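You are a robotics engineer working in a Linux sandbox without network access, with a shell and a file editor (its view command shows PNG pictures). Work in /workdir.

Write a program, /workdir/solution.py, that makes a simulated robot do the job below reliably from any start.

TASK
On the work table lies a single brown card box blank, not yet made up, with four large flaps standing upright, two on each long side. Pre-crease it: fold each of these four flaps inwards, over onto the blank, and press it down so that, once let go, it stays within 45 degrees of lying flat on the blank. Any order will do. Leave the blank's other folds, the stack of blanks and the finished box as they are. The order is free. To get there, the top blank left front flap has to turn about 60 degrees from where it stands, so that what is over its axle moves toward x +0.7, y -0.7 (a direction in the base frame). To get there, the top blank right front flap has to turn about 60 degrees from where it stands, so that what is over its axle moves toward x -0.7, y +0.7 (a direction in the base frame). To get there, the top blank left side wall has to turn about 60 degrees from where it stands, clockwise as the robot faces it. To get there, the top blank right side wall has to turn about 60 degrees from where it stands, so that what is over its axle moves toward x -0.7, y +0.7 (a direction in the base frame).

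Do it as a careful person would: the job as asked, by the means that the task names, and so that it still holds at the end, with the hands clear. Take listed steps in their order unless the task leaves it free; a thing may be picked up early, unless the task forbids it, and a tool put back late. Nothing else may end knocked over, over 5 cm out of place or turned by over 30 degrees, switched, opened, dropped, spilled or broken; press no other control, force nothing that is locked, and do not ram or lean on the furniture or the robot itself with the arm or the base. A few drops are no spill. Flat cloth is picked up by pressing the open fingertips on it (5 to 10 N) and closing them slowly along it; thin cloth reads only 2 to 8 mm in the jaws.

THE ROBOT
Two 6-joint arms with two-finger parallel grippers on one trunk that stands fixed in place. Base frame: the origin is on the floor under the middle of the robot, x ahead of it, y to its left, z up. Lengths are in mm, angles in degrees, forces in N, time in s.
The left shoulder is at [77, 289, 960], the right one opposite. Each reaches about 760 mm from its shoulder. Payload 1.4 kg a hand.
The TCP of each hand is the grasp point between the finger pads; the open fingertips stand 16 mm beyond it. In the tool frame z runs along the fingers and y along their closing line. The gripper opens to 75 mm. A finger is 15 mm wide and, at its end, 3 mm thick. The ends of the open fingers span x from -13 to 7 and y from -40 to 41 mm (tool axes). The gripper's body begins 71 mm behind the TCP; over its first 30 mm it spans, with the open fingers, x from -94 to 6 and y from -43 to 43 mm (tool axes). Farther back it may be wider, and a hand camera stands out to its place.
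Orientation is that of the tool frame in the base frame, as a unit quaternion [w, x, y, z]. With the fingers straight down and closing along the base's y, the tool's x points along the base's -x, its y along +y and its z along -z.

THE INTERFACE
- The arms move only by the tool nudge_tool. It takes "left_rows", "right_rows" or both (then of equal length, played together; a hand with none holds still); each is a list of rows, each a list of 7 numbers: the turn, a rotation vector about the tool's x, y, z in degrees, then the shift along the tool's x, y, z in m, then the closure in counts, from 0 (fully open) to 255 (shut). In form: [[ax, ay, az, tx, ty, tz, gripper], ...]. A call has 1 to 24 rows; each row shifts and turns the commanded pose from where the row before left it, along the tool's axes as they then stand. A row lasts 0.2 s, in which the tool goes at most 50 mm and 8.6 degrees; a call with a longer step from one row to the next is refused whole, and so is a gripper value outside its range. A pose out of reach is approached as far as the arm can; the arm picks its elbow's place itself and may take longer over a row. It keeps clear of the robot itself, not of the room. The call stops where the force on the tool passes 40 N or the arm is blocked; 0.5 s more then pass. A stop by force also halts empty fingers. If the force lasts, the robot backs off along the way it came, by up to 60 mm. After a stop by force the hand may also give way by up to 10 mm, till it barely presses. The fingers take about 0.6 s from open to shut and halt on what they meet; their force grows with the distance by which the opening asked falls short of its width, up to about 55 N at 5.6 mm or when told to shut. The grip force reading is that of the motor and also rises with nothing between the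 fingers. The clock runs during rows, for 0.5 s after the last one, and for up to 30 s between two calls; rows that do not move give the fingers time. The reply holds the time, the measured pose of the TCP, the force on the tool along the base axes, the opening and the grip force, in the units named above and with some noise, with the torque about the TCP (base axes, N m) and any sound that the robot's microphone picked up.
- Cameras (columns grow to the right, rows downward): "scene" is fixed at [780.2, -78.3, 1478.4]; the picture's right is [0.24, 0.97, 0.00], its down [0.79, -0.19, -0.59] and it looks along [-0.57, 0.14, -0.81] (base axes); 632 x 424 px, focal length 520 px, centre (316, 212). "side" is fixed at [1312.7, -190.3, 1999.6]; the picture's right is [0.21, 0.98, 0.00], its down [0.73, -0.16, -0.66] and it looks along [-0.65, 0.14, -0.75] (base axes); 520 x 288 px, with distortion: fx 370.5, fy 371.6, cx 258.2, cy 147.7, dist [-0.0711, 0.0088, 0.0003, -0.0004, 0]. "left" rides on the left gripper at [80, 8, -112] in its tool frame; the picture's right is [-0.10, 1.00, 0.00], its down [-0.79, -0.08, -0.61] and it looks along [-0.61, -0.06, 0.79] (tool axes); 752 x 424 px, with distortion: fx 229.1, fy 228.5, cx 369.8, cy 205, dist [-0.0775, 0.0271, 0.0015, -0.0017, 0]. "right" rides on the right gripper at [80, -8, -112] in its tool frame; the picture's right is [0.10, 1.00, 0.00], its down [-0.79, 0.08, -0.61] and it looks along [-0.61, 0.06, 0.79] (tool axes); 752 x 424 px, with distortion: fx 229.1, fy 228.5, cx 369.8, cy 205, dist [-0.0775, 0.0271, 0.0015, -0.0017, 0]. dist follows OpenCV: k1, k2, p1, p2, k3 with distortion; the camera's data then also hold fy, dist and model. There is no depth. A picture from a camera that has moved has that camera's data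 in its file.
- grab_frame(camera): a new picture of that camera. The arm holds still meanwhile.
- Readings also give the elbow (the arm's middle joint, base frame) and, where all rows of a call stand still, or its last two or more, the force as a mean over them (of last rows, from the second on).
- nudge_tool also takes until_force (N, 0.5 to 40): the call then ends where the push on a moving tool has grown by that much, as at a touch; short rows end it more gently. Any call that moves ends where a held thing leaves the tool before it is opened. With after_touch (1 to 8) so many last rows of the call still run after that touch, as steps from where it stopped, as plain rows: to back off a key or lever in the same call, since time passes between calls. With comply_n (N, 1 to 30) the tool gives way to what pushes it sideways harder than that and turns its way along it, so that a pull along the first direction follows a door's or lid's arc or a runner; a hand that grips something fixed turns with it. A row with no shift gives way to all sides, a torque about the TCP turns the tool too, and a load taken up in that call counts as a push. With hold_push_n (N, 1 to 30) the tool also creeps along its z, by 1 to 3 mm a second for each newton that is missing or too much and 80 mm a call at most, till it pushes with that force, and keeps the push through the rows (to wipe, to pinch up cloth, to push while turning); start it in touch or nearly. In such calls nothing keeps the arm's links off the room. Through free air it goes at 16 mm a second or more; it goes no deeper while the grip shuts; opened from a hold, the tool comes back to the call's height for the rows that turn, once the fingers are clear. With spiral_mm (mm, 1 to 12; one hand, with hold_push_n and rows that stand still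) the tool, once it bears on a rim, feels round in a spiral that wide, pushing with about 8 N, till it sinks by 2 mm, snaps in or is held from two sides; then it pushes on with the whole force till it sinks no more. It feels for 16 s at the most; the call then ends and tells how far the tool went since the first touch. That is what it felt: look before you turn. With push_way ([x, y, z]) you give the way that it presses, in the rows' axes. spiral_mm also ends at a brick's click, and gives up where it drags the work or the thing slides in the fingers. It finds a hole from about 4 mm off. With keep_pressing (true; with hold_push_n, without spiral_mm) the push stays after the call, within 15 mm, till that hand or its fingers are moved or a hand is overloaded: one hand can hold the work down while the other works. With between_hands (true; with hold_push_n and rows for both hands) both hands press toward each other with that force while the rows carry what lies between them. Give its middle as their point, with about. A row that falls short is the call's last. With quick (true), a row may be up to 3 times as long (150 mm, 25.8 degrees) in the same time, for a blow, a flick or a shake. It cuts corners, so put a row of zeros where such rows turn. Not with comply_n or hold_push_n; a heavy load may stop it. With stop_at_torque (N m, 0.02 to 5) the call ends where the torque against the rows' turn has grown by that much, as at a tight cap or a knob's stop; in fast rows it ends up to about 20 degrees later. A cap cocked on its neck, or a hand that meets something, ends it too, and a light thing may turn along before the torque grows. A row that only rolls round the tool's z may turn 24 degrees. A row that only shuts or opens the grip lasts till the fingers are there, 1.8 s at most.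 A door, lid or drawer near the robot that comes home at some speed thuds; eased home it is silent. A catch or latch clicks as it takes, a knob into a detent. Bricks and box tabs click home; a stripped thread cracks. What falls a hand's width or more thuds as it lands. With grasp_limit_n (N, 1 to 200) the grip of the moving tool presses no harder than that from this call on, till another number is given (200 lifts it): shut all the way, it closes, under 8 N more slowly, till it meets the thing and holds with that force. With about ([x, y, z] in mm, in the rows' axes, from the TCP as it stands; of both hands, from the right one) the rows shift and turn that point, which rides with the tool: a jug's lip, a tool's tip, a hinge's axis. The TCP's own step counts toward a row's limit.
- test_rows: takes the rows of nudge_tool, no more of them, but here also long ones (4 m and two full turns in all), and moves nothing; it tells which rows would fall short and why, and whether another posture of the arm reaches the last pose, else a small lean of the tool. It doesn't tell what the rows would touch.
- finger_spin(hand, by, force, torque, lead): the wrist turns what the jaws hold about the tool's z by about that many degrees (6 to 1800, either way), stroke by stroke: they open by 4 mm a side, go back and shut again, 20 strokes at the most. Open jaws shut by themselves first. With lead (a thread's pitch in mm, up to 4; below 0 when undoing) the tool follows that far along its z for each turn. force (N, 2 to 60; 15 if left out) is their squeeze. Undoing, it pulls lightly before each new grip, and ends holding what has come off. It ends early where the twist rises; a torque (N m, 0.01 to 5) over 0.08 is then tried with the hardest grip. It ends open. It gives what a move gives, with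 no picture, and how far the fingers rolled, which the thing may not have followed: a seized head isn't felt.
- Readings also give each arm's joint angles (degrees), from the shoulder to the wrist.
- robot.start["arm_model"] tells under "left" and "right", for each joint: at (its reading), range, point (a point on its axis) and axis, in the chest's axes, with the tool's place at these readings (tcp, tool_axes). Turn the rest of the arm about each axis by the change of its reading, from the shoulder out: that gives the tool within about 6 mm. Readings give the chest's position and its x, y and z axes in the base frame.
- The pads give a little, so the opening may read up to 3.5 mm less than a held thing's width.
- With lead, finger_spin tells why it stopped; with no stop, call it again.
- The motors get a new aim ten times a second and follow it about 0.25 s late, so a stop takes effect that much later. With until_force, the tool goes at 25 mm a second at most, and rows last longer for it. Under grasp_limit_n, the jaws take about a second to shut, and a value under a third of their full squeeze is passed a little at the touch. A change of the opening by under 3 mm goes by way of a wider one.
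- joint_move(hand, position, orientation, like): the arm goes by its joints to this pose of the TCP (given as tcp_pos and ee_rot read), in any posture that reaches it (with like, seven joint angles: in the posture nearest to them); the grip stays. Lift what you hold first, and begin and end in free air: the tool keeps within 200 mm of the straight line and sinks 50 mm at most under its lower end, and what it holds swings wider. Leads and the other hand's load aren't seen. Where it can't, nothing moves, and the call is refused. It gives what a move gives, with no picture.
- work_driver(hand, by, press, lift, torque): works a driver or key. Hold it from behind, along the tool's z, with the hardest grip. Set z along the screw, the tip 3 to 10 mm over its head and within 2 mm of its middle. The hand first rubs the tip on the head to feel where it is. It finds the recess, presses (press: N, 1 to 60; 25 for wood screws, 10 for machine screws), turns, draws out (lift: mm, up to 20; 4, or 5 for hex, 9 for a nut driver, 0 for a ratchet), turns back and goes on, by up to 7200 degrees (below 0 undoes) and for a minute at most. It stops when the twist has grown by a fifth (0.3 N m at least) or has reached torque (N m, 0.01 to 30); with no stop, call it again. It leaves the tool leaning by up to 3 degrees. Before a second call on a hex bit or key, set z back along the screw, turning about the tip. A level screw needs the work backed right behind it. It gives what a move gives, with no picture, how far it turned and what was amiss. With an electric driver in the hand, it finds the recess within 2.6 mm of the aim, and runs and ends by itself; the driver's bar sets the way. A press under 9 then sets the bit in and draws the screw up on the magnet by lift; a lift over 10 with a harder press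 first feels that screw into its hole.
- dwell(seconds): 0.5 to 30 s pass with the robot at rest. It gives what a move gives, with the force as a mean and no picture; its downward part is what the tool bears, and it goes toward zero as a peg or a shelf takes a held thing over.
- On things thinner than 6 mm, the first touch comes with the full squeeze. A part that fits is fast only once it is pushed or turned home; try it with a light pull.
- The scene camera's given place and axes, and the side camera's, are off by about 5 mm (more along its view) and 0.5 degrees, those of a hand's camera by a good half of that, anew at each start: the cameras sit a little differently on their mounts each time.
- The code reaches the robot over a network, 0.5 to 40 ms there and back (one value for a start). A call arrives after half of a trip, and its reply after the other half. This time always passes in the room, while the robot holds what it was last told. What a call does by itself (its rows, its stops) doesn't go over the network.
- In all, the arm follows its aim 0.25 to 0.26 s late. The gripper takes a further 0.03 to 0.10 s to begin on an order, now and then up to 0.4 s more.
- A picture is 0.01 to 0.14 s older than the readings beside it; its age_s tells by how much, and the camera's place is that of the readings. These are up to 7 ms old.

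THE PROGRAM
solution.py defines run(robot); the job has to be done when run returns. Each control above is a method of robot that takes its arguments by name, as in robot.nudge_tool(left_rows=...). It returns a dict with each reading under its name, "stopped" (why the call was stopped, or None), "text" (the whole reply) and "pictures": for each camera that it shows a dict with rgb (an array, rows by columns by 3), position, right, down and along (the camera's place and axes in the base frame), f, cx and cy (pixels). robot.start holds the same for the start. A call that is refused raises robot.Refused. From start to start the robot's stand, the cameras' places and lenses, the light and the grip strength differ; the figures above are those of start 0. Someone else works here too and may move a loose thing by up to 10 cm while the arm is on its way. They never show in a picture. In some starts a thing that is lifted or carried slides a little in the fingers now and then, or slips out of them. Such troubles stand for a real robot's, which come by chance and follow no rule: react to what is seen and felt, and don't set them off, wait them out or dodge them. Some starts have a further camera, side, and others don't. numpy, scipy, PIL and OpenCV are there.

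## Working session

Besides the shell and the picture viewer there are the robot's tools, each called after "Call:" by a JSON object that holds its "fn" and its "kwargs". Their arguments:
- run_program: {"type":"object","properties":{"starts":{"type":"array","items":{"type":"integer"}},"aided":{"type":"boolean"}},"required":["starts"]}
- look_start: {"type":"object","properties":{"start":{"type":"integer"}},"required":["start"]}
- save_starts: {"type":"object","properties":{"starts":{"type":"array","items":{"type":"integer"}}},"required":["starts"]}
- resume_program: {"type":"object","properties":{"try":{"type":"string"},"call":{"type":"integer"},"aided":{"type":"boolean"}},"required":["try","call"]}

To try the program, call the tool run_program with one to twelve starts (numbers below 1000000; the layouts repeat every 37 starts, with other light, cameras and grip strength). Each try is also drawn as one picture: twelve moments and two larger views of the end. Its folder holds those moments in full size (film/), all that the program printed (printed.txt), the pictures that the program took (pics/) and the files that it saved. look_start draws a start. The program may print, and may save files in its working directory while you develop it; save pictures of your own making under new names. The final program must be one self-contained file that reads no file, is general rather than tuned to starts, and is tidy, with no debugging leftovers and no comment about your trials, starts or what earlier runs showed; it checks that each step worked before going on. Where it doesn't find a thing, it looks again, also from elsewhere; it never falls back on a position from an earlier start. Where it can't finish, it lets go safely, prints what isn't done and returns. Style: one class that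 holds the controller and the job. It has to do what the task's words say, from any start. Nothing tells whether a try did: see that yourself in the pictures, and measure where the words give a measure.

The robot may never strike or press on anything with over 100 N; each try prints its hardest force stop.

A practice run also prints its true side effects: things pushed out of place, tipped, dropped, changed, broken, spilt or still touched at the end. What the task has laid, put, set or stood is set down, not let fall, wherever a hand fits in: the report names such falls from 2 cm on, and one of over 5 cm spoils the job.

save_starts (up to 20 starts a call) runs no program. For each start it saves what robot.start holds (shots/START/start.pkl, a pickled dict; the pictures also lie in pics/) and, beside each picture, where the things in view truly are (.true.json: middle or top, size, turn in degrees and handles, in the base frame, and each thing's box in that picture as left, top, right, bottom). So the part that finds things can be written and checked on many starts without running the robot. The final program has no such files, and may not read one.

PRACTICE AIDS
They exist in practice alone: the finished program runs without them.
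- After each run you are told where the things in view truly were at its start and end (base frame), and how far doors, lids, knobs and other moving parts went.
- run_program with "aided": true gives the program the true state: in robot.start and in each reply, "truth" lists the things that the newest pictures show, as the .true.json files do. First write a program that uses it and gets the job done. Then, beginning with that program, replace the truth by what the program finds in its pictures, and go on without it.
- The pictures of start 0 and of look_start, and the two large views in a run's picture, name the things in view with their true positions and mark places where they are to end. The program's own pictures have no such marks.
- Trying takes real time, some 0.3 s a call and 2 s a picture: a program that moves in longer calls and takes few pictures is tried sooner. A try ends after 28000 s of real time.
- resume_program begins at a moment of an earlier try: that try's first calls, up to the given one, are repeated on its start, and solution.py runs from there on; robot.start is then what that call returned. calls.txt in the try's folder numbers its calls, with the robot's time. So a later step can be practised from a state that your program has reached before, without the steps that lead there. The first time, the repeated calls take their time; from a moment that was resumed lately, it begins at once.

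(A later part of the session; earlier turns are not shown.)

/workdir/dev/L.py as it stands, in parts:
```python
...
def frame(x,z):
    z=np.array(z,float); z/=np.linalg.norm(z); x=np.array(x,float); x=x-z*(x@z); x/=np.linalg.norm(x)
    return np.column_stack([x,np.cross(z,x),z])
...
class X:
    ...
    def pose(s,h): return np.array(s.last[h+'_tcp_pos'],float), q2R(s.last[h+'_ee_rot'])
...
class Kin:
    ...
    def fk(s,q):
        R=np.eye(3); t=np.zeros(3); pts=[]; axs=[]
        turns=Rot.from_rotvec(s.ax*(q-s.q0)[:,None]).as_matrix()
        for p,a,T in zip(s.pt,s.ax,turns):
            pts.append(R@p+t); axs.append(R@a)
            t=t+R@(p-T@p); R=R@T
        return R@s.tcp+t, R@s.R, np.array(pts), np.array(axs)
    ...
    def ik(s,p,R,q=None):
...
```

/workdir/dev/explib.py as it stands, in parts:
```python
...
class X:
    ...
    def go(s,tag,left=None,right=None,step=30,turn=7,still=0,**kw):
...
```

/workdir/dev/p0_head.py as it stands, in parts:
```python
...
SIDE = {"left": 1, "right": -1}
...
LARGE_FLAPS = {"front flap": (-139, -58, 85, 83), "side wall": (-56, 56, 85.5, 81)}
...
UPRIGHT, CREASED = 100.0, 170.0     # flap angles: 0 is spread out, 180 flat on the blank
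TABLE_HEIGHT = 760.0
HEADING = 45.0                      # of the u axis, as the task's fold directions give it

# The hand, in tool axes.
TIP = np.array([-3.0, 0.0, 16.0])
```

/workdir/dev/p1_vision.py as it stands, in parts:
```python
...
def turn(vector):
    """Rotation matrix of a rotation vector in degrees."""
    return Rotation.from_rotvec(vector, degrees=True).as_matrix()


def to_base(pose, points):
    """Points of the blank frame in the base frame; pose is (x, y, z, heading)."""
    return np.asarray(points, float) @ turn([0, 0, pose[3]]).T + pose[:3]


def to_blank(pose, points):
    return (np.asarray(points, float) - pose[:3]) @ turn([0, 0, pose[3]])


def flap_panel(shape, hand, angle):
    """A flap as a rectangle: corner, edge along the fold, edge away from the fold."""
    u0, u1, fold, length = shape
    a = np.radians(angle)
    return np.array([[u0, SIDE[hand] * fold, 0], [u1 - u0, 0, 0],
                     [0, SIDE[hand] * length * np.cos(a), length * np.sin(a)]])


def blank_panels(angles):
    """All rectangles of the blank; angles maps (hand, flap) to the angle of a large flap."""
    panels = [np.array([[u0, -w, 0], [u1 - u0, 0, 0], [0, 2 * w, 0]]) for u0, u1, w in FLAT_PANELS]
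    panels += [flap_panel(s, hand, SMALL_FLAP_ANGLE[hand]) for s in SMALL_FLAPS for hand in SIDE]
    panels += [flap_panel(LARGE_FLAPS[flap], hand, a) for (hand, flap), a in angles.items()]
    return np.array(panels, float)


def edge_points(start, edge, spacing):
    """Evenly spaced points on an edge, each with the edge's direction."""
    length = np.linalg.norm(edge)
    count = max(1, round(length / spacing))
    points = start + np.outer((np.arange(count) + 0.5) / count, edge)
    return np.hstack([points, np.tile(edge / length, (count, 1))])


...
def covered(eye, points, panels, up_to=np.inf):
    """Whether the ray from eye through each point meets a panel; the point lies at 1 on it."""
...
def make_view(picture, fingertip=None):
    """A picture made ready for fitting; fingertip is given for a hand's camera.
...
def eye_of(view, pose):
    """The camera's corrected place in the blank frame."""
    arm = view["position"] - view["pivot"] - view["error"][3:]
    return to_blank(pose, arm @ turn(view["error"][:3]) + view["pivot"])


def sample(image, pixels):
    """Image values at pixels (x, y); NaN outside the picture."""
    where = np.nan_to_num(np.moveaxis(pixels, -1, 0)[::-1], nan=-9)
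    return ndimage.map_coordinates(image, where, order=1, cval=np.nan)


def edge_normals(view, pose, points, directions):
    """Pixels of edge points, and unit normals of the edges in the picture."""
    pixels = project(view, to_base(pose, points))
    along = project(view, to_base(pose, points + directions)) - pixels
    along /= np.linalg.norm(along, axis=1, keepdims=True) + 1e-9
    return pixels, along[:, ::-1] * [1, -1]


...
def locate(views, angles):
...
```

```bash
cd /workdir/dev; python3 - <<'E'
s=open('p0_head.py').read()
s=s[:s.index('# The hand, in tool axes.')]+'''CREASED_ENOUGH = 150.0              # the task asks for 135; the rest covers the measuring error

# The shut hand in tool axes: its fingertip, and balls (x, y, z, radius) that fill the rest.
SHUT = 255
TIP = np.array([-3.0, 0.0, 16.0])
HAND_BALLS = np.array(
    [(x, y, -65, 12) for x in (-4, -84) for y in (-20, 20)]
    + [(x, y, -88, 15) for x in (-20, -70) for y in (-32, 32)]
    + [(-44, 0, z, 36) for z in (-125, -165, -205)]
    + [(35, 0, -125, 12), (88, 0, -122, 24)], float)

# The fingertips' way, as (distance from the blank's middle line, height).
FOLD_AT = {"front flap": -100.0, "side wall": -8.0}     # u of the push
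HOVER, BESIDE, LIFTED = (120, 145), (120, 55), (58, 50)
STROKE = [(80, 55), (64, 49), (50, 37), (42, 22), (40, 8), (40, -2)]
PRESS_FORCE = 6.0                   # N
PRESS_DEPTH = 45.0                  # the soft arm is aimed at most this far below the card

'''
s=s.replace("HEADING = 45.0                      # of the u axis, as the task's fold directions give it\n\nCREASED_ENOUGH = 150.0              # the task asks for 135; the rest covers the measuring error\n","HEADING = 45.0                      # of the u axis, as the task's fold directions give it\n")
s=s.replace("TABLE_HEIGHT = 760.0\n","CREASED_ENOUGH = 150.0              # the task asks for 135; the rest covers the measuring error\nTABLE_HEIGHT = 760.0\n")
open('p0_head.py','w').write(s)
E
cat > p2_angle.py <<'E'


def flap_evidence(views, pose, angles, key, trials):
    """For each trial angle of one flap, how well the pictures show its three free edges there."""
    others = blank_panels({k: a for k, a in angles.items() if k != key})
    rims = []
    for angle in trials:
        corner, along, out = flap_panel(LARGE_FLAPS[key[1]], key[0], angle)
        rims.append(np.vstack([edge_points(corner + out, along, 5), edge_points(corner + 0.3 * out, 0.7 * out, 10),
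                               edge_points(corner + along + 0.3 * out, 0.7 * out, 10)]))
    rims = np.vstack(rims)
    evidence = np.zeros(len(rims))
    for view in views:
        pixels, normals = edge_normals(view, pose, rims[:, :3], rims[:, 3:])
        across = pixels[:, None] + np.arange(-2.5, 2.6)[:, None] * normals[:, None]
        light, warmth = sample(view["light"], across), sample(view["warmth"], across)
        step = np.hypot(light[:, 3:] - light[:, :-3], warmth[:, 3:] - warmth[:, :-3]) @ [0.25, 0.5, 0.25]
        strength = np.nan_to_num(np.sqrt(np.clip(step / 0.5, 0, 1)) - 0.4)
        evidence += strength * ~covered(eye_of(view, pose), rims[:, :3], others, 0.99)
    return evidence.reshape(len(trials), -1).mean(1)
E
cat > p3_arm.py <<'E'


# ---------------------------------------------------------------- the arms

def arm_chain(model, chest):
    """The joints that move, from the arm's model, in the base frame and in radians."""
    live = np.linalg.norm(model["axis"], axis=1) > 0.5
    return {"at": np.radians(model["at"])[live], "range": np.radians(model["range"])[live],
            "point": np.array(model["point"])[live] + chest, "axis": np.array(model["axis"])[live],
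            "tcp": np.array(model["tcp"]) + chest, "tool": np.array(model["tool_axes"]).T}


def joint_margin(chain, tip, tool):
    """Degrees left to the nearest joint stop with the fingertip at this pose; below 0 if out of reach."""
    joints, (low, high) = chain["at"].copy(), chain["range"].T
    for _ in range(25):
        rotation, shift, points, axes = np.eye(3), np.zeros(3), [], []
        steps = Rotation.from_rotvec(chain["axis"] * (joints - chain["at"])[:, None]).as_matrix()
        for point, axis, step in zip(chain["point"], chain["axis"], steps):
            points.append(rotation @ point + shift)
            axes.append(rotation @ axis)
            shift, rotation = shift + rotation @ (point - step @ point), rotation @ step
        now = rotation @ (chain["tcp"] + chain["tool"] @ TIP) + shift
        miss = np.r_[(tip - now) / 300, Rotation.from_matrix(tool @ (rotation @ chain["tool"]).T).as_rotvec()]
        if np.abs(miss).max() < 3e-3:
            return np.degrees(np.minimum(joints - low, high - joints).min())
        slope = np.hstack([np.cross(axes, now - np.array(points)) / 300, axes])
        change = np.linalg.solve(slope @ slope.T + 1e-3 * np.eye(len(joints)), slope @ miss)
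        joints = np.clip(joints + change * min(1, 0.5 / np.abs(change).max()), low, high)
    return -1.0


def leaning_tool(hand, forward, inward, roll):
    """Tool axes in the blank frame: the fingers point down, leaning along u and toward the middle."""
    z = np.array([np.tan(np.radians(forward)), -SIDE[hand] * np.tan(np.radians(inward)), -1])
    z /= np.linalg.norm(z)
    x = turn([0, 0, roll]) @ [0, 1, 0]
    x -= z * (x @ z)
    x /= np.linalg.norm(x)
    return np.column_stack([x, np.cross(z, x), z])


def way_point(hand, flap, place):
    """A place on the fingertip's way, in the blank frame."""
    return np.array([FOLD_AT[flap], SIDE[hand] * place[0], place[1]])


def choose_leans(chains, pose, flap):
    """Tool axes (blank frame) with which both hands can fold this pair, or None.

    The hands have to reach the whole stroke and keep clear of the table, of each
    other and, at the front flaps, of the side walls that still stand.
    """
    liked = {"left": (12, 30, 0), "right": (35, 25, 0)}
    leans = list(itertools.product(range(-20, 61, 5), range(10, 46, 5), range(-60, 91, 15)))
    radii, heading = HAND_BALLS[:, 3], turn([0, 0, pose[3]])
    chosen, taken = {}, None
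    for hand in SIDE:
        tips = [to_base(pose, way_point(hand, flap, place)) for place in (HOVER, BESIDE, STROKE[-1])]
        for lean in sorted(leans, key=lambda l: np.sum((np.subtract(l, liked[hand]) * [1, 1.5, 0.5]) ** 2)):
            tool = leaning_tool(hand, *lean)
            balls = (HAND_BALLS[:, :3] - TIP) @ tool.T + way_point(hand, flap, STROKE[-1])
            clear = (balls[:, 2] - radii > 12).all()
            if flap == "front flap":
                clear &= ((balls[:, 0] + radii < LARGE_FLAPS["side wall"][0] - 8) | (balls[:, 2] - radii > 90)).all()
            if taken is not None:
                clear &= (np.linalg.norm(balls[:, None] - taken, axis=2) - radii[:, None] - radii > 30).all()
            if clear and all(joint_margin(chains[hand], tip, heading @ tool) > 10 for tip in tips):
                chosen[hand], taken = tool, balls
                break
        else:
            return None
    return chosen
E
cat p0_head.py p1_vision.py p2_angle.py p3_arm.py > V.py
cat > tr.py <<'E'
import V as S, pickle, numpy as np, time, sys
st=pickle.load(open('../shots/2/start.pkl','rb'))
ch={h:S.arm_chain(st['arm_model'][h],np.array([0,0,960.])) for h in S.SIDE}
def d(t,h):
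    if t is None: return '   --    '
    z=t[h][:,2]; x=t[h][:,0]
    return '%2.0f,%2.0f,%3.0f'%(np.degrees(np.arctan2(z[0],-z[2])),abs(np.degrees(np.arctan2(z[1],-z[2]))),np.degrees(np.arctan2(-(x[0]-x[2]*z[0]/z[2]),x[1]-x[2]*z[1]/z[2])))
f=sys.argv[1]
for x in (345,400,445,480,516,560,600):
    t0=time.time(); o=[]
    for y in (-50,0,50,85,120,170,220):
        t=S.choose_leans(ch,np.array([x,y,760,45.]),f); o.append(d(t,'left')+'|'+d(t,'right'))
    print(x,'  '.join(o),'%.0fs'%(time.time()-t0),flush=True)
E
export OMP_NUM_THREADS=1 OPENBLAS_NUM_THREADS=1; python3 tr.py "front flap" > o1.txt & python3 tr.py "side wall" > o2.txt; wait; cat o1.txt; echo; cat o2.txt
```

```text
345 10,30,  0|40,25, 15  10,30,  0|40,25, 15  10,30,  0|40,25, 15  10,30,  0|40,25, 15  10,30,  0|40,25, 15  10,25, -0|35,30, 15  25,20, -0|40,30, 45 2s
400 10,30,  0|40,25, 15  10,30,  0|40,25, 15  10,30,  0|40,25, 15  10,30,  0|40,25, 15  10,30,  0|40,25, 15  10,30,  0|40,25, 15  10,25, -0|35,30, 15 1s
445 10,30,  0|40,25, 15  10,30,  0|40,25, 15  10,30,  0|40,25, 15  10,30,  0|40,25, 15  10,30,  0|40,25, 15  10,30,  0|40,25, 15  10,30,  0|40,25, 15 1s
480 10,30,  0|40,25, 15  10,30,  0|40,25, 15  10,30,  0|40,25, 15  10,30,  0|40,25, 15  10,30,  0|40,25, 15  10,30,  0|40,25, 15  10,30,  0|40,25, 15 1s
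516 10,30,  0|40,25, 15  10,30,  0|40,25, 15  10,30,  0|40,25, 15  10,30,  0|40,25, 15  10,30,  0|40,25, 15  10,30,  0|40,25, 15  10,30,  0|40,25, 15 1s
560 10,30,  0|40,25, 15  10,30,  0|40,25, 15  10,30,  0|40,25, 15  10,30,  0|40,25, 15  10,30,  0|40,25, 15  10,30,  0|40,25, 15  10,30,  0|45,25, 15 1s
600 10,30,  0|45,20, 15  10,30,  0|45,25, 15  10,30,  0|45,25, 15  10,30,  0|45,25, 15  10,30,  0|45,25, 15  10,30,  0|45,20, 15  10,30,  0|50,25, 15 2s

345 10,30,  0|40,25, 15  10,30,  0|40,25, 15  10,30,  0|40,25, 15  10,30,  0|40,25, 15  10,30,  0|40,25, 15   5,30, -0|35,25, 15   5,30, -0|35,25, 15 1s
400 10,30,  0|40,25, 15  10,30,  0|40,25, 15  10,30,  0|40,25, 15  10,30,  0|40,25, 15  10,30,  0|40,25, 15  10,30,  0|40,25, 15  10,30,  0|40,25, 15 1s
445 10,30,  0|40,25, 15  10,30,  0|40,25, 15  10,30,  0|40,25, 15  10,30,  0|40,25, 15  10,30,  0|40,25, 15  10,30,  0|40,25, 15  10,30,  0|40,25, 15 1s
480 10,30,  0|40,25, 15  10,30,  0|40,25, 15  10,30,  0|40,25, 15  10,30,  0|40,25, 15  10,30,  0|40,25, 15  10,30,  0|40,25, 15  10,30,  0|45,25, 15 1s
516 10,30,  0|40,25, 15  10,30,  0|40,25, 15  10,30,  0|45,25, 15  10,30,  0|45,25, 15  10,30,  0|45,25, 15  10,30,  0|45,20, 15  10,30,  0|50,20, 15 2s
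560 10,30,  0|50,25, 15  10,30,  0|50,25, 15  10,30,  0|50,20, 15  10,30,  0|50,20, 15  10,30,  0|55,25, 15  10,30,  0|55,20, 15     --    |   --     16s
600 10,30,  0|55,15, 15  10,30,  0|55,15, 15  10,30,  0|55,15, 15  10,30,  0|55,10, 15     --    |   --         --    |   --         --    |   --     45s
```

```bash
cd /workdir/dev; cat >> p2_angle.py <<'E'


def measure_flaps(views, pose, angles):
    """The angle of each large flap that the pictures support best, and that support."""
    angles, support = dict(angles), {}
    trials = np.arange(70.0, 177.1, 1.0)
    for key in list(angles) * 2:
        evidence = flap_evidence(views, pose, angles, key, trials)
        support[key] = evidence.max()
        if support[key] > 0.1:
            angles[key] = trials[evidence.argmax()]
    return angles, support
E
cat > p4_job.py <<'E'


# ---------------------------------------------------------------- controller and job

class Trouble(Exception):
    """A step did not work; the job can go on after a new look."""


class Creaser:
    def __init__(self, robot):
        self.robot = robot
        self.reply = robot.start
        chest = np.array(robot.start["chest position"])
        self.chains = {hand: arm_chain(robot.start["arm_model"][hand], chest) for hand in SIDE}
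        self.cameras = list(robot.start["pictures"])
        self.aim = {hand: self.read(hand) for hand in SIDE}
        self.home = dict(self.aim)
        self.offset = {hand: np.zeros(3) for hand in SIDE}
        self.pose = None
        self.angles = {(hand, flap): UPRIGHT for flap in LARGE_FLAPS for hand in SIDE}

    def read(self, hand):
        w, x, y, z = self.reply[f"{hand}_ee_rot"]
        tool = Rotation.from_quat([x, y, z, w]).as_matrix()
        return np.array(self.reply[f"{hand}_tcp_pos"]) + tool @ TIP, tool

    def move(self, waypoints, step, rest=0):
        """Take both fingertips through waypoints, each {hand: (tip, tool axes)}, in step with each other."""
        rows = {hand: [] for hand in SIDE}
        for goal in waypoints:
            spins = {hand: Rotation.from_matrix(self.aim[hand][1].T @ goal[hand][1]).as_rotvec(degrees=True)
                     for hand in SIDE}
            count = int(np.ceil(max(max(np.linalg.norm(goal[hand][0] - self.aim[hand][0]) / step,
                                        np.linalg.norm(spins[hand]) / 6, 1) for hand in SIDE)))
            for hand in SIDE:
                start, tool = self.aim[hand]
                stride, spin = (goal[hand][0] - start) / count, spins[hand] / count
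                for _ in range(count):
                    shift = tool.T @ stride + TIP - turn(spin) @ TIP
                    rows[hand].append([*spin.tolist(), *(shift / 1000).tolist(), SHUT])
                    tool = tool @ turn(spin)
            self.aim = dict(goal)
        for hand in SIDE:
            rows[hand] += [[0, 0, 0, 0, 0, 0, SHUT]] * rest
        for first in range(0, len(rows["left"]), 24):
            self.reply = self.robot.nudge_tool(**{f"{hand}_rows": rows[hand][first:first + 24] for hand in SIDE})
            if self.reply["stopped"] or "short by" in self.reply["text"]:
                self.aim = {hand: self.read(hand) for hand in SIDE}
                raise Trouble(self.reply["stopped"] or "a move fell short")

    def goal(self, flap, leans, place):
        heading = turn([0, 0, self.pose[3]])
        return {hand: (to_base(self.pose, way_point(hand, flap, place)) + self.offset[hand], heading @ leans[hand])
                for hand in SIDE}

    def look(self, pictures=None):
        if pictures is None:
            pictures = {}
            for camera in self.cameras:
                self.reply = self.robot.grab_frame(camera=camera)
                pictures[camera] = self.reply["pictures"][camera]
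        views = {camera: make_view(picture, self.read(camera)[0] if camera in SIDE else None)
                 for camera, picture in pictures.items()}
        self.pose = locate(list(views.values()), self.angles)
        good = {camera: view for camera, view in views.items() if view["matched"] > 30 and view["share"] > 0.7}
        for hand in SIDE:
            if hand in good:
                self.offset[hand] = good[hand]["error"][3:]
        self.angles, self.support = measure_flaps(good.values(), self.pose, self.angles)
        self.views = views

    def press(self, free):
        depth = dict.fromkeys(SIDE, 0.0)
        while True:
            lack = {hand: PRESS_FORCE + free[hand] - self.reply[f"{hand}_contact_force"][2] for hand in SIDE}
            deeper = {hand: np.clip(1.5 * lack[hand], 4, 9) if lack[hand] > 0 and depth[hand] < PRESS_DEPTH else 0
                      for hand in SIDE}
            if not any(deeper.values()):
                return
            self.move([{hand: (tip - [0, 0, deeper[hand]], tool) for hand, (tip, tool) in self.aim.items()}], 5, 1)
            depth = {hand: depth[hand] + deeper[hand] for hand in SIDE}

    def run(self):
        self.look(self.robot.start["pictures"])
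        for flap in LARGE_FLAPS:
            leans = choose_leans(self.chains, self.pose, flap)
            self.move([self.goal(flap, leans, HOVER)], 30)
            self.look()
            self.move([self.goal(flap, leans, HOVER), self.goal(flap, leans, BESIDE)], 18)
            free = {hand: max(0, self.reply[f"{hand}_contact_force"][2]) for hand in SIDE}
            self.look()
            self.move([self.goal(flap, leans, place) for place in STROKE], 8)
            self.press(free)
            self.move([self.goal(flap, leans, LIFTED)], 12)
            self.move([self.goal(flap, leans, HOVER)], 30)
            for hand in SIDE:
                self.angles[hand, flap] = CREASED
        self.look()
        self.move([self.home], 30)
        self.look()


def run(robot):
    Creaser(robot).run()
E
cat > p9_log.py <<'E'


import pickle as _pk, time as _tm
np.set_printoptions(precision=1, suppress=True, linewidth=200)
_N=['left front flap','right front flap','left side wall','right side wall']
class Logged(Creaser):
    T={}; n=0
    def truth(s):
        for t in s.reply.get('truth') or []: s.T[t['name']]=t
        b=s.T.get('top blank')
        return (np.r_[b['centre'],b['yaw']+90],[s.T.get('top blank '+n,{}).get('now') for n in _N]) if b else None
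    def move(s,*a,**k):
        try: return super().move(*a,**k)
        except Exception as e:
            print('MOVE TROUBLE',repr(e),[l for l in s.reply['text'].split('\n') if 'row' in l]); raise
        finally:
            if s.pose is not None:
                print(' mv %.0f'%s.reply['t'],*[f"{h[0]} {to_blank(s.pose,s.read(h)[0]-s.offset[h])} lag {s.read(h)[0][2]-s.aim[h][0][2]:.0f} Fz {s.reply[h+'_contact_force'][2]:.0f}" for h in SIDE],*(s.truth() or []))
    def look(s,pictures=None):
        before=dict(s.angles)
        if pictures is None:
            pictures={}
            for c in s.cameras:
                s.reply=s.robot.grab_frame(camera=c); pictures[c]=s.reply['pictures'][c]; s.truth()
        tr=s.truth()
        enc={c:{**p,'rgb':cv2.imencode('.png',p['rgb'])[1]} for c,p in pictures.items()}
        _pk.dump(dict(pics=enc,tips={h:s.read(h)[0] for h in SIDE},before=before,truth=tr),open(f'look{s.n:02d}.pkl','wb')); s.n+=1
        t0=_tm.process_time()
        try: return super().look(pictures)
        finally:
            print('LOOK',s.n-1,'%.1fs'%(_tm.process_time()-t0),s.pose,*[f"{c[:2]} {v.get('matched')}/{v.get('share',0):.2f}" for c,v in s.views.items()],*s.offset.values(),np.array(list(s.angles.values())),np.array(list(s.support.values()))*10,'| true',*(tr or []))
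def run(robot):
    try: Logged(robot).run()
    finally: print('\n'*3000)
E
cat > mk.sh <<'E'
cd /workdir/dev; cat p0_head.py p1_vision.py p2_angle.py p3_arm.py p4_job.py > V.py; cat V.py $@ > ../solution.py
E
sh mk.sh p9_log.py
```

```text
(no output)
```

Call:
{"fn": "run_program", "kwargs": {"starts": [0,4,5], "aided": true}}

```text
start 0: the program crashed; ended at 8 s after 5 calls; force stops 0; side effects: none; picture: runs/005_start0/film.png
truly, at the start (base frame, mm): top blank left front flap middle [392.0, 35.0, 801.0], turned to 99.8 degrees (shut 90.0, open 0.0); top blank right front flap middle [502.0, -75.0, 801.0], turned to 99.8 degrees (shut 90.0, open 0.0); top blank left side wall middle [460.0, 105.0, 800.0], turned to 99.9 degrees (shut 90.0, open 0.0); top blank right side wall middle [572.0, -6.0, 800.0], turned to 99.9 degrees (shut 90.0, open 0.0); top blank front wall middle [447.0, -20.0, 760.0], turned to 0.0 degrees (shut 90.0, open 0.0); top blank left back flap middle [516.0, 189.0, 770.0], turned to 35.9 degrees (shut 90.0, open 0.0); top blank middle [516.0, 49.0, 760.0], turned -45.0 degrees; top blank back wall middle [586.0, 119.0, 760.0], turned to -0.0 degrees (shut 90.0, open 0.0); top blank left lid flap middle [585.0, 261.0, 770.0], turned to 37.8 degrees (shut 90.0, open 0.0); top blank right back flap middle [656.0, 49.0, 769.0], turned to 28.9 degrees (shut 90.0, open 0.0); top blank lid middle [656.0, 190.0, 760.0], turned to -0.0 degrees (shut 90.0, open 0.0); top blank left lip tab middle [640.0, 315.0, 770.0], turned to 36.2 degrees (shut 90.0, open 0.0)
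truly, at the end (base frame, mm): top blank left front flap middle [392.0, 35.0, 801.0], turned to 99.8 degrees (shut 90.0, open 0.0); top blank right front flap middle [502.0, -75.0, 801.0], turned to 99.8 degrees (shut 90.0, open 0.0); top blank left side wall middle [460.0, 105.0, 800.0], turned to 99.9 degrees (shut 90.0, open 0.0); top blank right side wall middle [572.0, -6.0, 800.0], turned to 99.9 degrees (shut 90.0, open 0.0); top blank front wall middle [447.0, -20.0, 760.0], turned to 0.0 degrees (shut 90.0, open 0.0); top blank middle [516.0, 49.0, 760.0], turned -45.0 degrees; top blank left back flap middle [516.0, 189.0, 770.0], turned to 35.9 degrees (shut 90.0, open 0.0); top blank right back flap middle [656.0, 49.0, 769.0], turned to 28.9 degrees (shut 90.0, open 0.0); top blank back wall middle [586.0, 119.0, 760.0], turned to -0.0 degrees (shut 90.0, open 0.0); kraft box lid lip middle [774.0, 1.0, 824.0], turned to 79.0 degrees (shut 90.0, open 0.0); kraft box front wall middle [780.0, 0.0, 801.0], turned to 90.3 degrees (shut 90.0, open 0.0); kraft box right lid flap middle [823.0, -99.0, 827.0], turned to 77.0 degrees (shut 90.0, open 0.0); top blank left lid flap middle [585.0, 261.0, 770.0], turned to 37.8 degrees (shut 90.0, open 0.0); kraft box lid middle [834.0, -7.0, 843.0], turned to 90.6 degrees (shut 90.0, open 0.0); top blank right lid flap middle [729.0, 117.0, 768.0], turned to 27.9 degrees (shut 90.0, open 0.0); top blank lid middle [656.0, 190.0, 760.0], turned to -0.0 degrees (shut 90.0, open 0.0)
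truly, parts that move: top blank left front flap turns from 90 (shut) to 0 (open) degrees: 99.8 at the start, 99.8 to 99.8 on the way, 99.8 at the end; top blank right front flap turns from 90 (shut) to 0 (open) degrees: 99.8 at the start, 99.8 to 99.8 on the way, 99.8 at the end; top blank left side wall turns from 90 (shut) to 0 (open) degrees: 99.9 at the start, 99.9 to 99.9 on the way, 99.9 at the end; top blank right side wall turns from 90 (shut) to 0 (open) degrees: 99.9 at the start, 99.9 to 99.9 on the way, 99.9 at the end; top blank front wall turns from 90 (shut) to 0 (open) degrees: 0 at the start, 0 to 0 on the way, 0 at the end; top blank left back flap turns from 90 (shut) to 0 (open) degrees: 35.9 at the start, 35.9 to 35.9 on the way, 35.9 at the end; top blank back wall turns from 90 (shut) to 0 (open) degrees: -0 at the start, -0 to -0 on the way, -0 at the end; top blank left lid flap turns from 90 (shut) to 0 (open) degrees: 37.8 at the start, 37.8 to 37.8 on the way, 37.8 at the end



































































































































































































































































































































































































































































































































































































































































































































































































































































































































































































































































































































































































































































































































































































































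











































































































































































































































































































































Traceback (most recent call last):
  File "solution.py", line 534, in run
    try: Logged(robot).run()
         ~~~~~~~~~~~~~~~~~^^
  File "solution.py", line 485, in run
    self.look()
    ~~~~~~~~~^^
  File "solution.py", line 528, in look
    _pk.dump(dict(pics=enc,tips={h:s.read(h)[0] for h in SIDE},before=before,truth=tr),open(f'look{s.n:02d}.pkl','wb')); s.n+=1
                                   ~~~~~~^^^
  File "solution.py", line 420, in read
    w, x, y, z = self.reply[f"{hand}_ee_rot"]
                 ~~~~~~~~~~^^^^^^^^^^^^^^^^^^
KeyError: 'left_ee_rot'

start 4: the program crashed; ended at 8 s after 5 calls; force stops 0; side effects: none; picture: runs/005_start4/film.png
truly, at the start (base frame, mm): top blank left front flap middle [321.0, 106.0, 801.0], turned to 99.8 degrees (shut 90.0, open 0.0); top blank right front flap middle [431.0, -4.0, 801.0], turned to 99.8 degrees (shut 90.0, open 0.0); top blank left side wall middle [390.0, 176.0, 800.0], turned to 99.9 degrees (shut 90.0, open 0.0); top blank right side wall middle [501.0, 64.0, 800.0], turned to 99.9 degrees (shut 90.0, open 0.0); top blank left back flap middle [446.0, 260.0, 770.0], turned to 35.9 degrees (shut 90.0, open 0.0); top blank back wall middle [515.0, 190.0, 760.0], turned to -0.0 degrees (shut 90.0, open 0.0); top blank left lid flap middle [514.0, 332.0, 770.0], turned to 37.8 degrees (shut 90.0, open 0.0); top blank middle [445.0, 120.0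, 760.0], turned -45.0 degrees; top blank lid middle [586.0, 261.0, 760.0], turned to -0.0 degrees (shut 90.0, open 0.0); top blank front wall middle [376.0, 51.0, 760.0], turned to 0.0 degrees (shut 90.0, open 0.0); top blank left lip tab middle [569.0, 386.0, 770.0], turned to 36.2 degrees (shut 90.0, open 0.0); top blank right back flap middle [586.0, 120.0, 769.0], turned to 28.9 degrees (shut 90.0, open 0.0); top blank lid lip middle [639.0, 314.0, 760.0], turned to 0.0 degrees (shut 90.0, open 0.0); top blank right lid flap middle [658.0, 188.0, 768.0], turned to 27.9 degrees (shut 90.0, open 0.0); top blank right lip tab middle [711.0, 244.0, 769.0], turned to 30.9 degrees (shut 90.0, open 0.0); kraft box lid lip middle [703.0, 72.0, 824.0], turned to 79.0 degrees (shut 90.0, open 0.0)
truly, at the end (base frame, mm): top blank left front flap middle [321.0, 106.0, 801.0], turned to 99.8 degrees (shut 90.0, open 0.0); top blank right front flap middle [431.0, -4.0, 801.0], turned to 99.8 degrees (shut 90.0, open 0.0); top blank left side wall middle [390.0, 176.0, 800.0], turned to 99.9 degrees (shut 90.0, open 0.0); top blank right side wall middle [501.0, 64.0, 800.0], turned to 99.9 degrees (shut 90.0, open 0.0); top blank front wall middle [376.0, 51.0, 760.0], turned to 0.0 degrees (shut 90.0, open 0.0); top blank middle [445.0, 120.0, 760.0], turned -45.0 degrees; top blank left back flap middle [446.0, 260.0, 770.0], turned to 35.9 degrees (shut 90.0, open 0.0); top blank right back flap middle [586.0, 120.0, 769.0], turned to 28.9 degrees (shut 90.0, open 0.0); top blank back wall middle [515.0, 190.0, 760.0], turned to -0.0 degrees (shut 90.0, open 0.0); kraft box lid lip middle [703.0, 72.0, 824.0], turned to 79.0 degrees (shut 90.0, open 0.0); kraft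 box front wall middle [709.0, 71.0, 801.0], turned to 90.3 degrees (shut 90.0, open 0.0); top blank left lid flap middle [514.0, 332.0, 770.0], turned to 37.8 degrees (shut 90.0, open 0.0); kraft box lid middle [764.0, 64.0, 843.0], turned to 90.6 degrees (shut 90.0, open 0.0); top blank right lid flap middle [658.0, 188.0, 768.0], turned to 27.9 degrees (shut 90.0, open 0.0); top blank lid middle [586.0, 261.0, 760.0], turned to -0.0 degrees (shut 90.0, open 0.0); top blank left lip tab middle [569.0, 386.0, 770.0], turned to 36.2 degrees (shut 90.0, open 0.0)
truly, parts that move: top blank left front flap turns from 90 (shut) to 0 (open) degrees: 99.8 at the start, 99.8 to 99.8 on the way, 99.8 at the end; top blank right front flap turns from 90 (shut) to 0 (open) degrees: 99.8 at the start, 99.8 to 99.8 on the way, 99.8 at the end; top blank left side wall turns from 90 (shut) to 0 (open) degrees: 99.9 at the start, 99.9 to 99.9 on the way, 99.9 at the end; top blank right side wall turns from 90 (shut) to 0 (open) degrees: 99.9 at the start, 99.9 to 99.9 on the way, 99.9 at the end; top blank left back flap turns from 90 (shut) to 0 (open) degrees: 35.9 at the start, 35.9 to 35.9 on the way, 35.9 at the end; top blank back wall turns from 90 (shut) to 0 (open) degrees: -0 at the start, -0 to -0 on the way, -0 at the end; top blank left lid flap turns from 90 (shut) to 0 (open) degrees: 37.8 at the start, 37.8 to 37.8 on the way, 37.8 at the end; top blank lid turns from 90 (shut) to 0 (open) degrees: -0 at the start, -0 to -0 on the way, -0 at the end













































































































































































































































































































































































































































































































































































































































































































































































































































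

































































































































































































































































































































































































































































































































































































































































































































































































































































































































Traceback (most recent call last):
  File "solution.py", line 534, in run
    try: Logged(robot).run()
         ~~~~~~~~~~~~~~~~~^^
  File "solution.py", line 485, in run
    self.look()
    ~~~~~~~~~^^
  File "solution.py", line 528, in look
    _pk.dump(dict(pics=enc,tips={h:s.read(h)[0] for h in SIDE},before=before,truth=tr),open(f'look{s.n:02d}.pkl','wb')); s.n+=1
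                                   ~~~~~~^^^
  File "solution.py", line 420, in read
    w, x, y, z = self.reply[f"{hand}_ee_rot"]
                 ~~~~~~~~~~^^^^^^^^^^^^^^^^^^
KeyError: 'left_ee_rot'

start 5: the program crashed; ended at 8 s after 5 calls; force stops 0; side effects: none; picture: runs/005_start5/film.png
truly, at the start (base frame, mm): top blank left front flap middle [356.0, 70.0, 801.0], turned to 99.8 degrees (shut 90.0, open 0.0); top blank right front flap middle [466.0, -39.0, 801.0], turned to 99.8 degrees (shut 90.0, open 0.0); top blank left side wall middle [425.0, 141.0, 800.0], turned to 99.9 degrees (shut 90.0, open 0.0); top blank right side wall middle [537.0, 29.0, 800.0], turned to 99.9 degrees (shut 90.0, open 0.0); top blank left back flap middle [481.0, 224.0, 770.0], turned to 35.9 degrees (shut 90.0, open 0.0); top blank front wall middle [412.0, 16.0, 760.0], turned to 0.0 degrees (shut 90.0, open 0.0); top blank left lid flap middle [549.0, 297.0, 770.0], turned to 37.8 degrees (shut 90.0, open 0.0); top blank back wall middle [551.0, 155.0, 760.0], turned to -0.0 degrees (shut 90.0, open 0.0); top blank left lip tab middle [604.0, 350.0, 770.0], turned to 36.2 degrees (shut 90.0, open 0.0); top blank middle [481.0, 85.0, 760.0], turned -45.0 degrees; top blank lid middle [621.0, 225.0, 760.0], turned to -0.0 degrees (shut 90.0, open 0.0); top blank lid lip middle [675.0, 279.0, 760.0], turned to 0.0 degrees (shut 90.0, open 0.0); top blank right back flap middle [621.0, 85.0, 769.0], turned to 28.9 degrees (shut 90.0, open 0.0); top blank right lid flap middle [694.0, 153.0, 768.0], turned to 27.9 degrees (shut 90.0, open 0.0); top blank right lip tab middle [747.0, 208.0, 769.0], turned to 30.9 degrees (shut 90.0, open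 0.0); kraft box lid lip middle [738.0, 37.0, 824.0], turned to 79.0 degrees (shut 90.0, open 0.0)
truly, at the end (base frame, mm): top blank left front flap middle [356.0, 70.0, 801.0], turned to 99.8 degrees (shut 90.0, open 0.0); top blank right front flap middle [466.0, -39.0, 801.0], turned to 99.8 degrees (shut 90.0, open 0.0); top blank left side wall middle [425.0, 141.0, 800.0], turned to 99.9 degrees (shut 90.0, open 0.0); top blank right side wall middle [537.0, 29.0, 800.0], turned to 99.9 degrees (shut 90.0, open 0.0); top blank front wall middle [412.0, 16.0, 760.0], turned to 0.0 degrees (shut 90.0, open 0.0); top blank middle [481.0, 85.0, 760.0], turned -45.0 degrees; top blank left back flap middle [481.0, 224.0, 770.0], turned to 35.9 degrees (shut 90.0, open 0.0); top blank right back flap middle [621.0, 85.0, 769.0], turned to 28.9 degrees (shut 90.0, open 0.0); top blank back wall middle [551.0, 155.0, 760.0], turned to -0.0 degrees (shut 90.0, open 0.0); kraft box lid lip middle [738.0, 37.0, 824.0], turned to 79.0 degrees (shut 90.0, open 0.0); kraft box front wall middle [744.0, 36.0, 801.0], turned to 90.3 degrees (shut 90.0, open 0.0); top blank left lid flap middle [549.0, 297.0, 770.0], turned to 37.8 degrees (shut 90.0, open 0.0); kraft box lid middle [799.0, 29.0, 843.0], turned to 90.6 degrees (shut 90.0, open 0.0); top blank right lid flap middle [694.0, 153.0, 768.0], turned to 27.9 degrees (shut 90.0, open 0.0); top blank lid middle [621.0, 225.0, 760.0], turned to -0.0 degrees (shut 90.0, open 0.0); kraft box left lid flap middle [811.0, 120.0, 827.0], turned to 77.0 degrees (shut 90.0, open 0.0)
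truly, parts that move: top blank left front flap turns from 90 (shut) to 0 (open) degrees: 99.8 at the start, 99.8 to 99.8 on the way, 99.8 at the end; top blank right front flap turns from 90 (shut) to 0 (open) degrees: 99.8 at the start, 99.8 to 99.8 on the way, 99.8 at the end; top blank left side wall turns from 90 (shut) to 0 (open) degrees: 99.9 at the start, 99.9 to 99.9 on the way, 99.9 at the end; top blank right side wall turns from 90 (shut) to 0 (open) degrees: 99.9 at the start, 99.9 to 99.9 on the way, 99.9 at the end; top blank left back flap turns from 90 (shut) to 0 (open) degrees: 35.9 at the start, 35.9 to 35.9 on the way, 35.9 at the end; top blank front wall turns from 90 (shut) to 0 (open) degrees: 0 at the start, 0 to 0 on the way, 0 at the end; top blank left lid flap turns from 90 (shut) to 0 (open) degrees: 37.8 at the start, 37.8 to 37.8 on the way, 37.8 at the end; top blank back wall turns from 90 (shut) to 0 (open) degrees: -0 at the start, -0 to -0 on the way, -0 at the end



































































































































































































































































































































































































































































































































































































































































































































































































































































































































































































































































































































































































































































































































































































































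











































































































































































































































































































































Traceback (most recent call last):
  File "solution.py", line 534, in run
    try: Logged(robot).run()
         ~~~~~~~~~~~~~~~~~^^
  File "solution.py", line 485, in run
    self.look()
    ~~~~~~~~~^^
  File "solution.py", line 528, in look
    _pk.dump(dict(pics=enc,tips={h:s.read(h)[0] for h in SIDE},before=before,truth=tr),open(f'look{s.n:02d}.pkl','wb')); s.n+=1
                                   ~~~~~~^^^
  File "solution.py", line 420, in read
    w, x, y, z = self.reply[f"{hand}_ee_rot"]
                 ~~~~~~~~~~^^^^^^^^^^^^^^^^^^
KeyError: 'left_ee_rot'
```

```bash
cd /workdir/dev; python3 - <<'E'
s=open('p4_job.py').read()
s=s.replace('''                self.reply = self.robot.grab_frame(camera=camera)
                pictures[camera] = self.reply["pictures"][camera]''','''                pictures[camera] = self.robot.grab_frame(camera=camera)["pictures"][camera]''')
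open('p4_job.py','w').write(s)
s=open('p9_log.py').read()
s=s.replace("def truth(s):\n        for t in s.reply.get('truth') or []","def truth(s,rep=None):\n        for t in (rep or s.reply).get('truth') or []")
s=s.replace("s.reply=s.robot.grab_frame(camera=c); pictures[c]=s.reply['pictures'][c]; s.truth()","rep=s.robot.grab_frame(camera=c); pictures[c]=rep['pictures'][c]; s.truth(rep); s.reply.pop('truth',None)")
open('p9_log.py','w').write(s)
E
sh mk.sh p9_log.py
```

```text
(no output)
```

Call:
{"fn": "run_program", "kwargs": {"starts": [0], "aided": true}}

```text
start 0: the program crashed; ended at 29 s after 21 calls; force stops 0; side effects: none; picture: runs/006_start0/film.png
truly, at the start (base frame, mm): top blank left front flap middle [392.0, 35.0, 801.0], turned to 99.8 degrees (shut 90.0, open 0.0); top blank right front flap middle [502.0, -75.0, 801.0], turned to 99.8 degrees (shut 90.0, open 0.0); top blank left side wall middle [460.0, 105.0, 800.0], turned to 99.9 degrees (shut 90.0, open 0.0); top blank right side wall middle [572.0, -6.0, 800.0], turned to 99.9 degrees (shut 90.0, open 0.0); top blank front wall middle [447.0, -20.0, 760.0], turned to 0.0 degrees (shut 90.0, open 0.0); top blank left back flap middle [516.0, 189.0, 770.0], turned to 35.9 degrees (shut 90.0, open 0.0); top blank middle [516.0, 49.0, 760.0], turned -45.0 degrees; top blank back wall middle [586.0, 119.0, 760.0], turned to -0.0 degrees (shut 90.0, open 0.0); top blank left lid flap middle [585.0, 261.0, 770.0], turned to 37.8 degrees (shut 90.0, open 0.0); top blank right back flap middle [656.0, 49.0, 769.0], turned to 28.9 degrees (shut 90.0, open 0.0); top blank lid middle [656.0, 190.0, 760.0], turned to -0.0 degrees (shut 90.0, open 0.0); top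 blank left lip tab middle [640.0, 315.0, 770.0], turned to 36.2 degrees (shut 90.0, open 0.0)
truly, at the end (base frame, mm): top blank left front flap middle [414.0, 9.0, 768.0], turned to 169.4 degrees (shut 90.0, open 0.0); top blank right front flap middle [476.0, -53.0, 768.0], turned to 169.6 degrees (shut 90.0, open 0.0); top blank left side wall middle [460.0, 103.0, 800.0], turned to 100.2 degrees (shut 90.0, open 0.0); top blank right side wall middle [571.0, -8.0, 800.0], turned to 100.1 degrees (shut 90.0, open 0.0); top blank left back flap middle [516.0, 187.0, 770.0], turned to 36.1 degrees (shut 90.0, open 0.0); top blank right back flap middle [655.0, 47.0, 769.0], turned to 28.8 degrees (shut 90.0, open 0.0); top blank middle [515.0, 48.0, 760.0], turned -45.0 degrees; kraft box lid lip middle [774.0, 1.0, 824.0], turned to 79.0 degrees (shut 90.0, open 0.0); top blank front wall middle [446.0, -22.0, 760.0], turned to 0.0 degrees (shut 90.0, open 0.0); kraft box front wall middle [780.0, 0.0, 801.0], turned to 90.3 degrees (shut 90.0, open 0.0); top blank back wall middle [585.0, 117.0, 760.0], turned to -0.0 degrees (shut 90.0, open 0.0); kraft box right lid flap middle [823.0, -99.0, 827.0], turned to 77.0 degrees (shut 90.0, open 0.0); top blank left lid flap middle [584.0, 259.0, 770.0], turned to 37.9 degrees (shut 90.0, open 0.0); kraft box lid middle [834.0, -7.0, 843.0], turned to 90.6 degrees (shut 90.0, open 0.0); kraft box right side wall middle [825.0, -92.0, 801.0], turned to 90.0 degrees (shut 90.0, open 0.0); top blank right lid flap middle [728.0, 114.0, 768.0], turned to 27.9 degrees (shut 90.0, open 0.0)
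truly, parts that move: top blank left front flap turns from 90 (shut) to 0 (open) degrees: 99.8 at the start, 99.8 to 176 on the way, 169.4 at the end; top blank right front flap turns from 90 (shut) to 0 (open) degrees: 99.8 at the start, 99.8 to 176 on the way, 169.6 at the end; top blank left side wall turns from 90 (shut) to 0 (open) degrees: 99.9 at the start, 99.9 to 100.2 on the way, 100.2 at the end; top blank right side wall turns from 90 (shut) to 0 (open) degrees: 99.9 at the start, 99.9 to 100.2 on the way, 100.1 at the end; top blank front wall turns from 90 (shut) to 0 (open) degrees: 0 at the start, 0 to 0 on the way, 0 at the end; top blank left back flap turns from 90 (shut) to 0 (open) degrees: 35.9 at the start, 35.9 to 36.1 on the way, 36.1 at the end; top blank back wall turns from 90 (shut) to 0 (open) degrees: -0 at the start, -0.1 to -0 on the way, -0 at the end; top blank left lid flap turns from 90 (shut) to 0 (open) degrees: 37.8 at the start, 37.8 to 37.9 on the way, 37.9 at the end





























































































































































































































































































































































































































































































































































































































































































































































































































































































































































































































































































































































































































































































































































































































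




























































































































































































































































































































































































Traceback (most recent call last):
  File "solution.py", line 533, in run
    try: Logged(robot).run()
         ~~~~~~~~~~~~~~~~~^^
  File "solution.py", line 483, in run
    self.move([self.goal(flap, leans, HOVER)], 30)
    ~~~~~~~~~^^^^^^^^^^^^^^^^^^^^^^^^^^^^^^^^^^^^^
  File "solution.py", line 513, in move
    try: return super().move(*a,**k)
                ~~~~~~~~~~~~^^^^^^^^
  File "solution.py", line 446, in move
    raise Trouble(self.reply["stopped"] or "a move fell short")
<run_path>.Trouble: a move fell short
```

```bash
cd /workdir; grep -v '^$' runs/006_start0/printed.txt | sed 's/  */ /g; s/\[ /[/g'
```

```text
LOOK 0 2.6s [511.9 52.5 760. 45. ] sc 117/0.98 ri 96/0.97 le 112/1.00 si 167/0.96 [1. -5.4 2.1] [3.8 -1.1 -2.8] [99. 100. 99. 99.] [16.8 9.6 12.9 6.7] | true [516. 49. 760. 45.] [99.8, 99.8, 99.9, 99.9]
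 mv 5 l [-99. 120.3 142.7] lag -2 Fz 1 r [-101.9 -117.3 146.9] lag 2 Fz 1 [516. 49. 760. 45.] [99.8, 99.8, 99.9, 99.9]
LOOK 1 2.8s [512.6 54. 759.3 45.1] sc 114/0.99 ri 108/0.97 le 120/0.94 si 167/0.96 [-0.5 -2.4 -0.2] [6.3 -0.7 -1.2] [101. 100. 99. 99.] [14. 9.7 14.5 10.6] | true [516. 49. 760. 45.] [99.8, 99.8, 99.9, 99.9]
 mv 10 l [-100.3 118.5 59.6] lag 5 Fz 3 r [-98.1 -121.8 61.6] lag 7 Fz 2 [516. 49. 760. 45.] [99.8, 99.8, 99.9, 99.9]
LOOK 2 2.6s [513.2 54.3 759.4 45. ] sc 117/0.99 ri 106/0.96 le 111/0.84 si 164/0.97 [-0.4 -3.1 -1.7] [6.1 -1.3 -1.4] [102. 100. 100. 99.] [12. 10. 13.9 9.5] | true [516. 49. 760. 45.] [99.8, 99.8, 99.9, 99.9]
 mv 17 l [-99.8 37.9 8.3] lag 10 Fz 5 r [-98.5 -42.8 5.3] lag 7 Fz 4 [517. 49. 760. 45.] [176.0, 176.0, 100.1, 100.1]
 mv 18 l [-99.5 37.6 7.6] lag 15 Fz 9 r [-96. -42.6 4.6] lag 14 Fz 5 [517. 49. 760. 45.] [176.0, 176.0, 100.1, 100.1]
 mv 19 l [-99.3 37.6 7.7] lag 15 Fz 8 r [-95.1 -42.5 4.5] lag 19 Fz 7 [517. 50. 760. 45.] [176.0, 176.0, 100.1, 100.1]
 mv 20 l [-98.9 37.4 7.3] lag 19 Fz 11 r [-93.5 -42.2 4.2] lag 23 Fz 8 [517. 50. 760. 45.] [176.0, 176.0, 100.1, 100.1]
 mv 21 l [-98.9 37.4 7.3] lag 19 Fz 10 r [-87.3 -44.1 3.6] lag 26 Fz 7 [518. 50. 760. 45.] [176.0, 176.0, 100.1, 100.1]
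 mv 22 l [-98.9 37.4 7.2] lag 19 Fz 11 r [-84.5 -44.6 3.4] lag 30 Fz 6 [518. 50. 760. 45.] [176.0, 176.0, 100.1, 100.2]
 mv 23 l [-98.8 37.4 7.2] lag 19 Fz 10 r [-82.3 -45.2 2.9] lag 34 Fz 8 [518. 50. 760. 45.] [176.0, 176.0, 100.1, 100.2]
 mv 24 l [-98.8 37.3 7.2] lag 19 Fz 10 r [-79.8 -45.3 2.7] lag 37 Fz 9 [518. 50. 760. 45.] [176.0, 176.0, 100.1, 100.2]
 mv 26 l [-99. 56.4 47.1] lag -3 Fz -2 r [-102.7 -52.4 42.3] lag -8 Fz -2 [515. 48. 760. 45.] [169.4, 169.6, 100.2, 100.1]
 mv 27 l [-100.2 116.4 145.5] lag 1 Fz -0 r [-99.7 -119.3 141.5] lag -3 Fz -1 [515. 48. 760. 45.] [169.4, 169.6, 100.2, 100.1]
MOVE TROUBLE Trouble('a move fell short') ["right hand out of reach, approached as far as the arm can: row 4 (row 4: the arm can't take that pose from this posture; short by 9.0 mm and 0.0 degrees)"]
 mv 29 l [-9.7 123.9 145.4] lag 0 Fz -2 r [-19.4 -120.2 146.4] lag 0 Fz 2 [515. 48. 760. 45.] [169.4, 169.6, 100.2, 100.1]
Traceback (most recent call last):
 File "solution.py", line 533, in run
 try: Logged(robot).run()
 ~~~~~~~~~~~~~~~~~^^
 File "solution.py", line 483, in run
 self.move([self.goal(flap, leans, HOVER)], 30)
 ~~~~~~~~~^^^^^^^^^^^^^^^^^^^^^^^^^^^^^^^^^^^^^
 File "solution.py", line 513, in move
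 try: return super().move(*a,**k)
 ~~~~~~~~~~~~^^^^^^^^
 File "solution.py", line 446, in move
 raise Trouble(self.reply["stopped"] or "a move fell short")
<run_path>.Trouble: a move fell short
```

```bash
cd /workdir/dev; cat > t2.py <<'E'
from L import *
import V as S
st=pickle.load(open('../shots/0/start.pkl','rb'))
K=Kin(st['arm_model']['right'],np.array([0,0,960.]))
pose=np.array([512,53,759.4,45])
for P,lean in (([-8,-120,145],(45,25,15)),([-19,-120,146],(45,25,15)),([-25,-108,55],(45,25,15)),([-25,-108,55],(40,25,15)),([-25,-40,-2],(45,25,15)),([-100,-108,135],(45,25,15)),([-100,-120,145],(40,25,15))):
    R=S.turn([0,0,45])@S.leaning_tool('right',*lean)
    p=S.to_base(pose,P)+[6,-1,-1]-R@S.TIP
    q,m=K.ik(p,R); pts=K.fk(q)[2]
    print(P,lean,np.degrees(q),round(m),'shoulder-wrist',np.linalg.norm(pts[3]-pts[1]).round(), 'of',(np.linalg.norm(pts[2]-pts[1])+np.linalg.norm(pts[3]-pts[2])).round())
E
python3 t2.py
```

```text
[-8, -120, 145] (45, 25, 15) [12.6 61.  43.2 45.1 51.4 50.3] 41 shoulder-wrist 499.0 of 516.0
[-19, -120, 146] (45, 25, 15) [11.9 57.5 49.6 42.6 51.  49.6] 45 shoulder-wrist 491.0 of 516.0
[-25, -108, 55] (45, 25, 15) [12.7 60.1 65.9 23.2 51.4 50.4] 49 shoulder-wrist 464.0 of 516.0
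[-25, -108, 55] (40, 25, 15) [13.1 64.6 54.4 36.  52.7 47.8] 51 shoulder-wrist 484.0 of 516.0
[-25, -40, -2] (45, 25, 15) [19.4 59.6 82.8  2.5 55.1 57.5] 53 shoulder-wrist 425.0 of 516.0
[-100, -108, 135] (45, 25, 15) [ 7.6 39.4 84.2 29.2 49.  44.7] 47 shoulder-wrist 422.0 of 516.0
[-100, -120, 145] (40, 25, 15) [ 7.1 44.5 70.5 44.4 50.4 40.7] 44 shoulder-wrist 454.0 of 516.0
```

```bash
cd /workdir/dev; cat > e3.py <<'E'
def run(robot):
    x=X(robot); K=Kin(robot.start['arm_model']['right'],np.array([0,0,960.]))
    def test(q):
        p,R=K.fk(np.radians(q))[:2]; p0,R0=x.cmd['right']
        row=[*np.degrees(Rot.from_matrix(R0.T@R).as_rotvec()),*(R0.T@(p-p0)/1000),255]
        rep=robot.test_rows(right_rows=[[float(v) for v in row]])
        print(q,p,rep['text'][:260].replace('\n',' / '),[k for k in rep][:6] if q[2]==60 else '')
    for q3 in (60,50,45,40,35,25): test([12,60,q3,45,51,50])
    for q3 in (50,45,40,30): test([12,70,q3,30,60,50])
    p,R=K.fk(np.radians([12,57,60,45,51,50]))[:2]
    x.g['right']=255
    x.go('go',right=[(p,R)]); print(x.last['right_joint angles'])
    for q3 in (52,47,42,37,32):
        p,R=K.fk(np.radians([12,57+(60-q3)/2,q3,45,51,50]))[:2]
        rep=x.go('go',right=[(p,R)],step=10); print(x.last['right_joint angles'],[l for l in rep['text'].split('\n') if 'row' in l])
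    print('\n'*3000)
E
cat explib.py kin.py e3.py > ../solution.py
```

```text
(no output)
```

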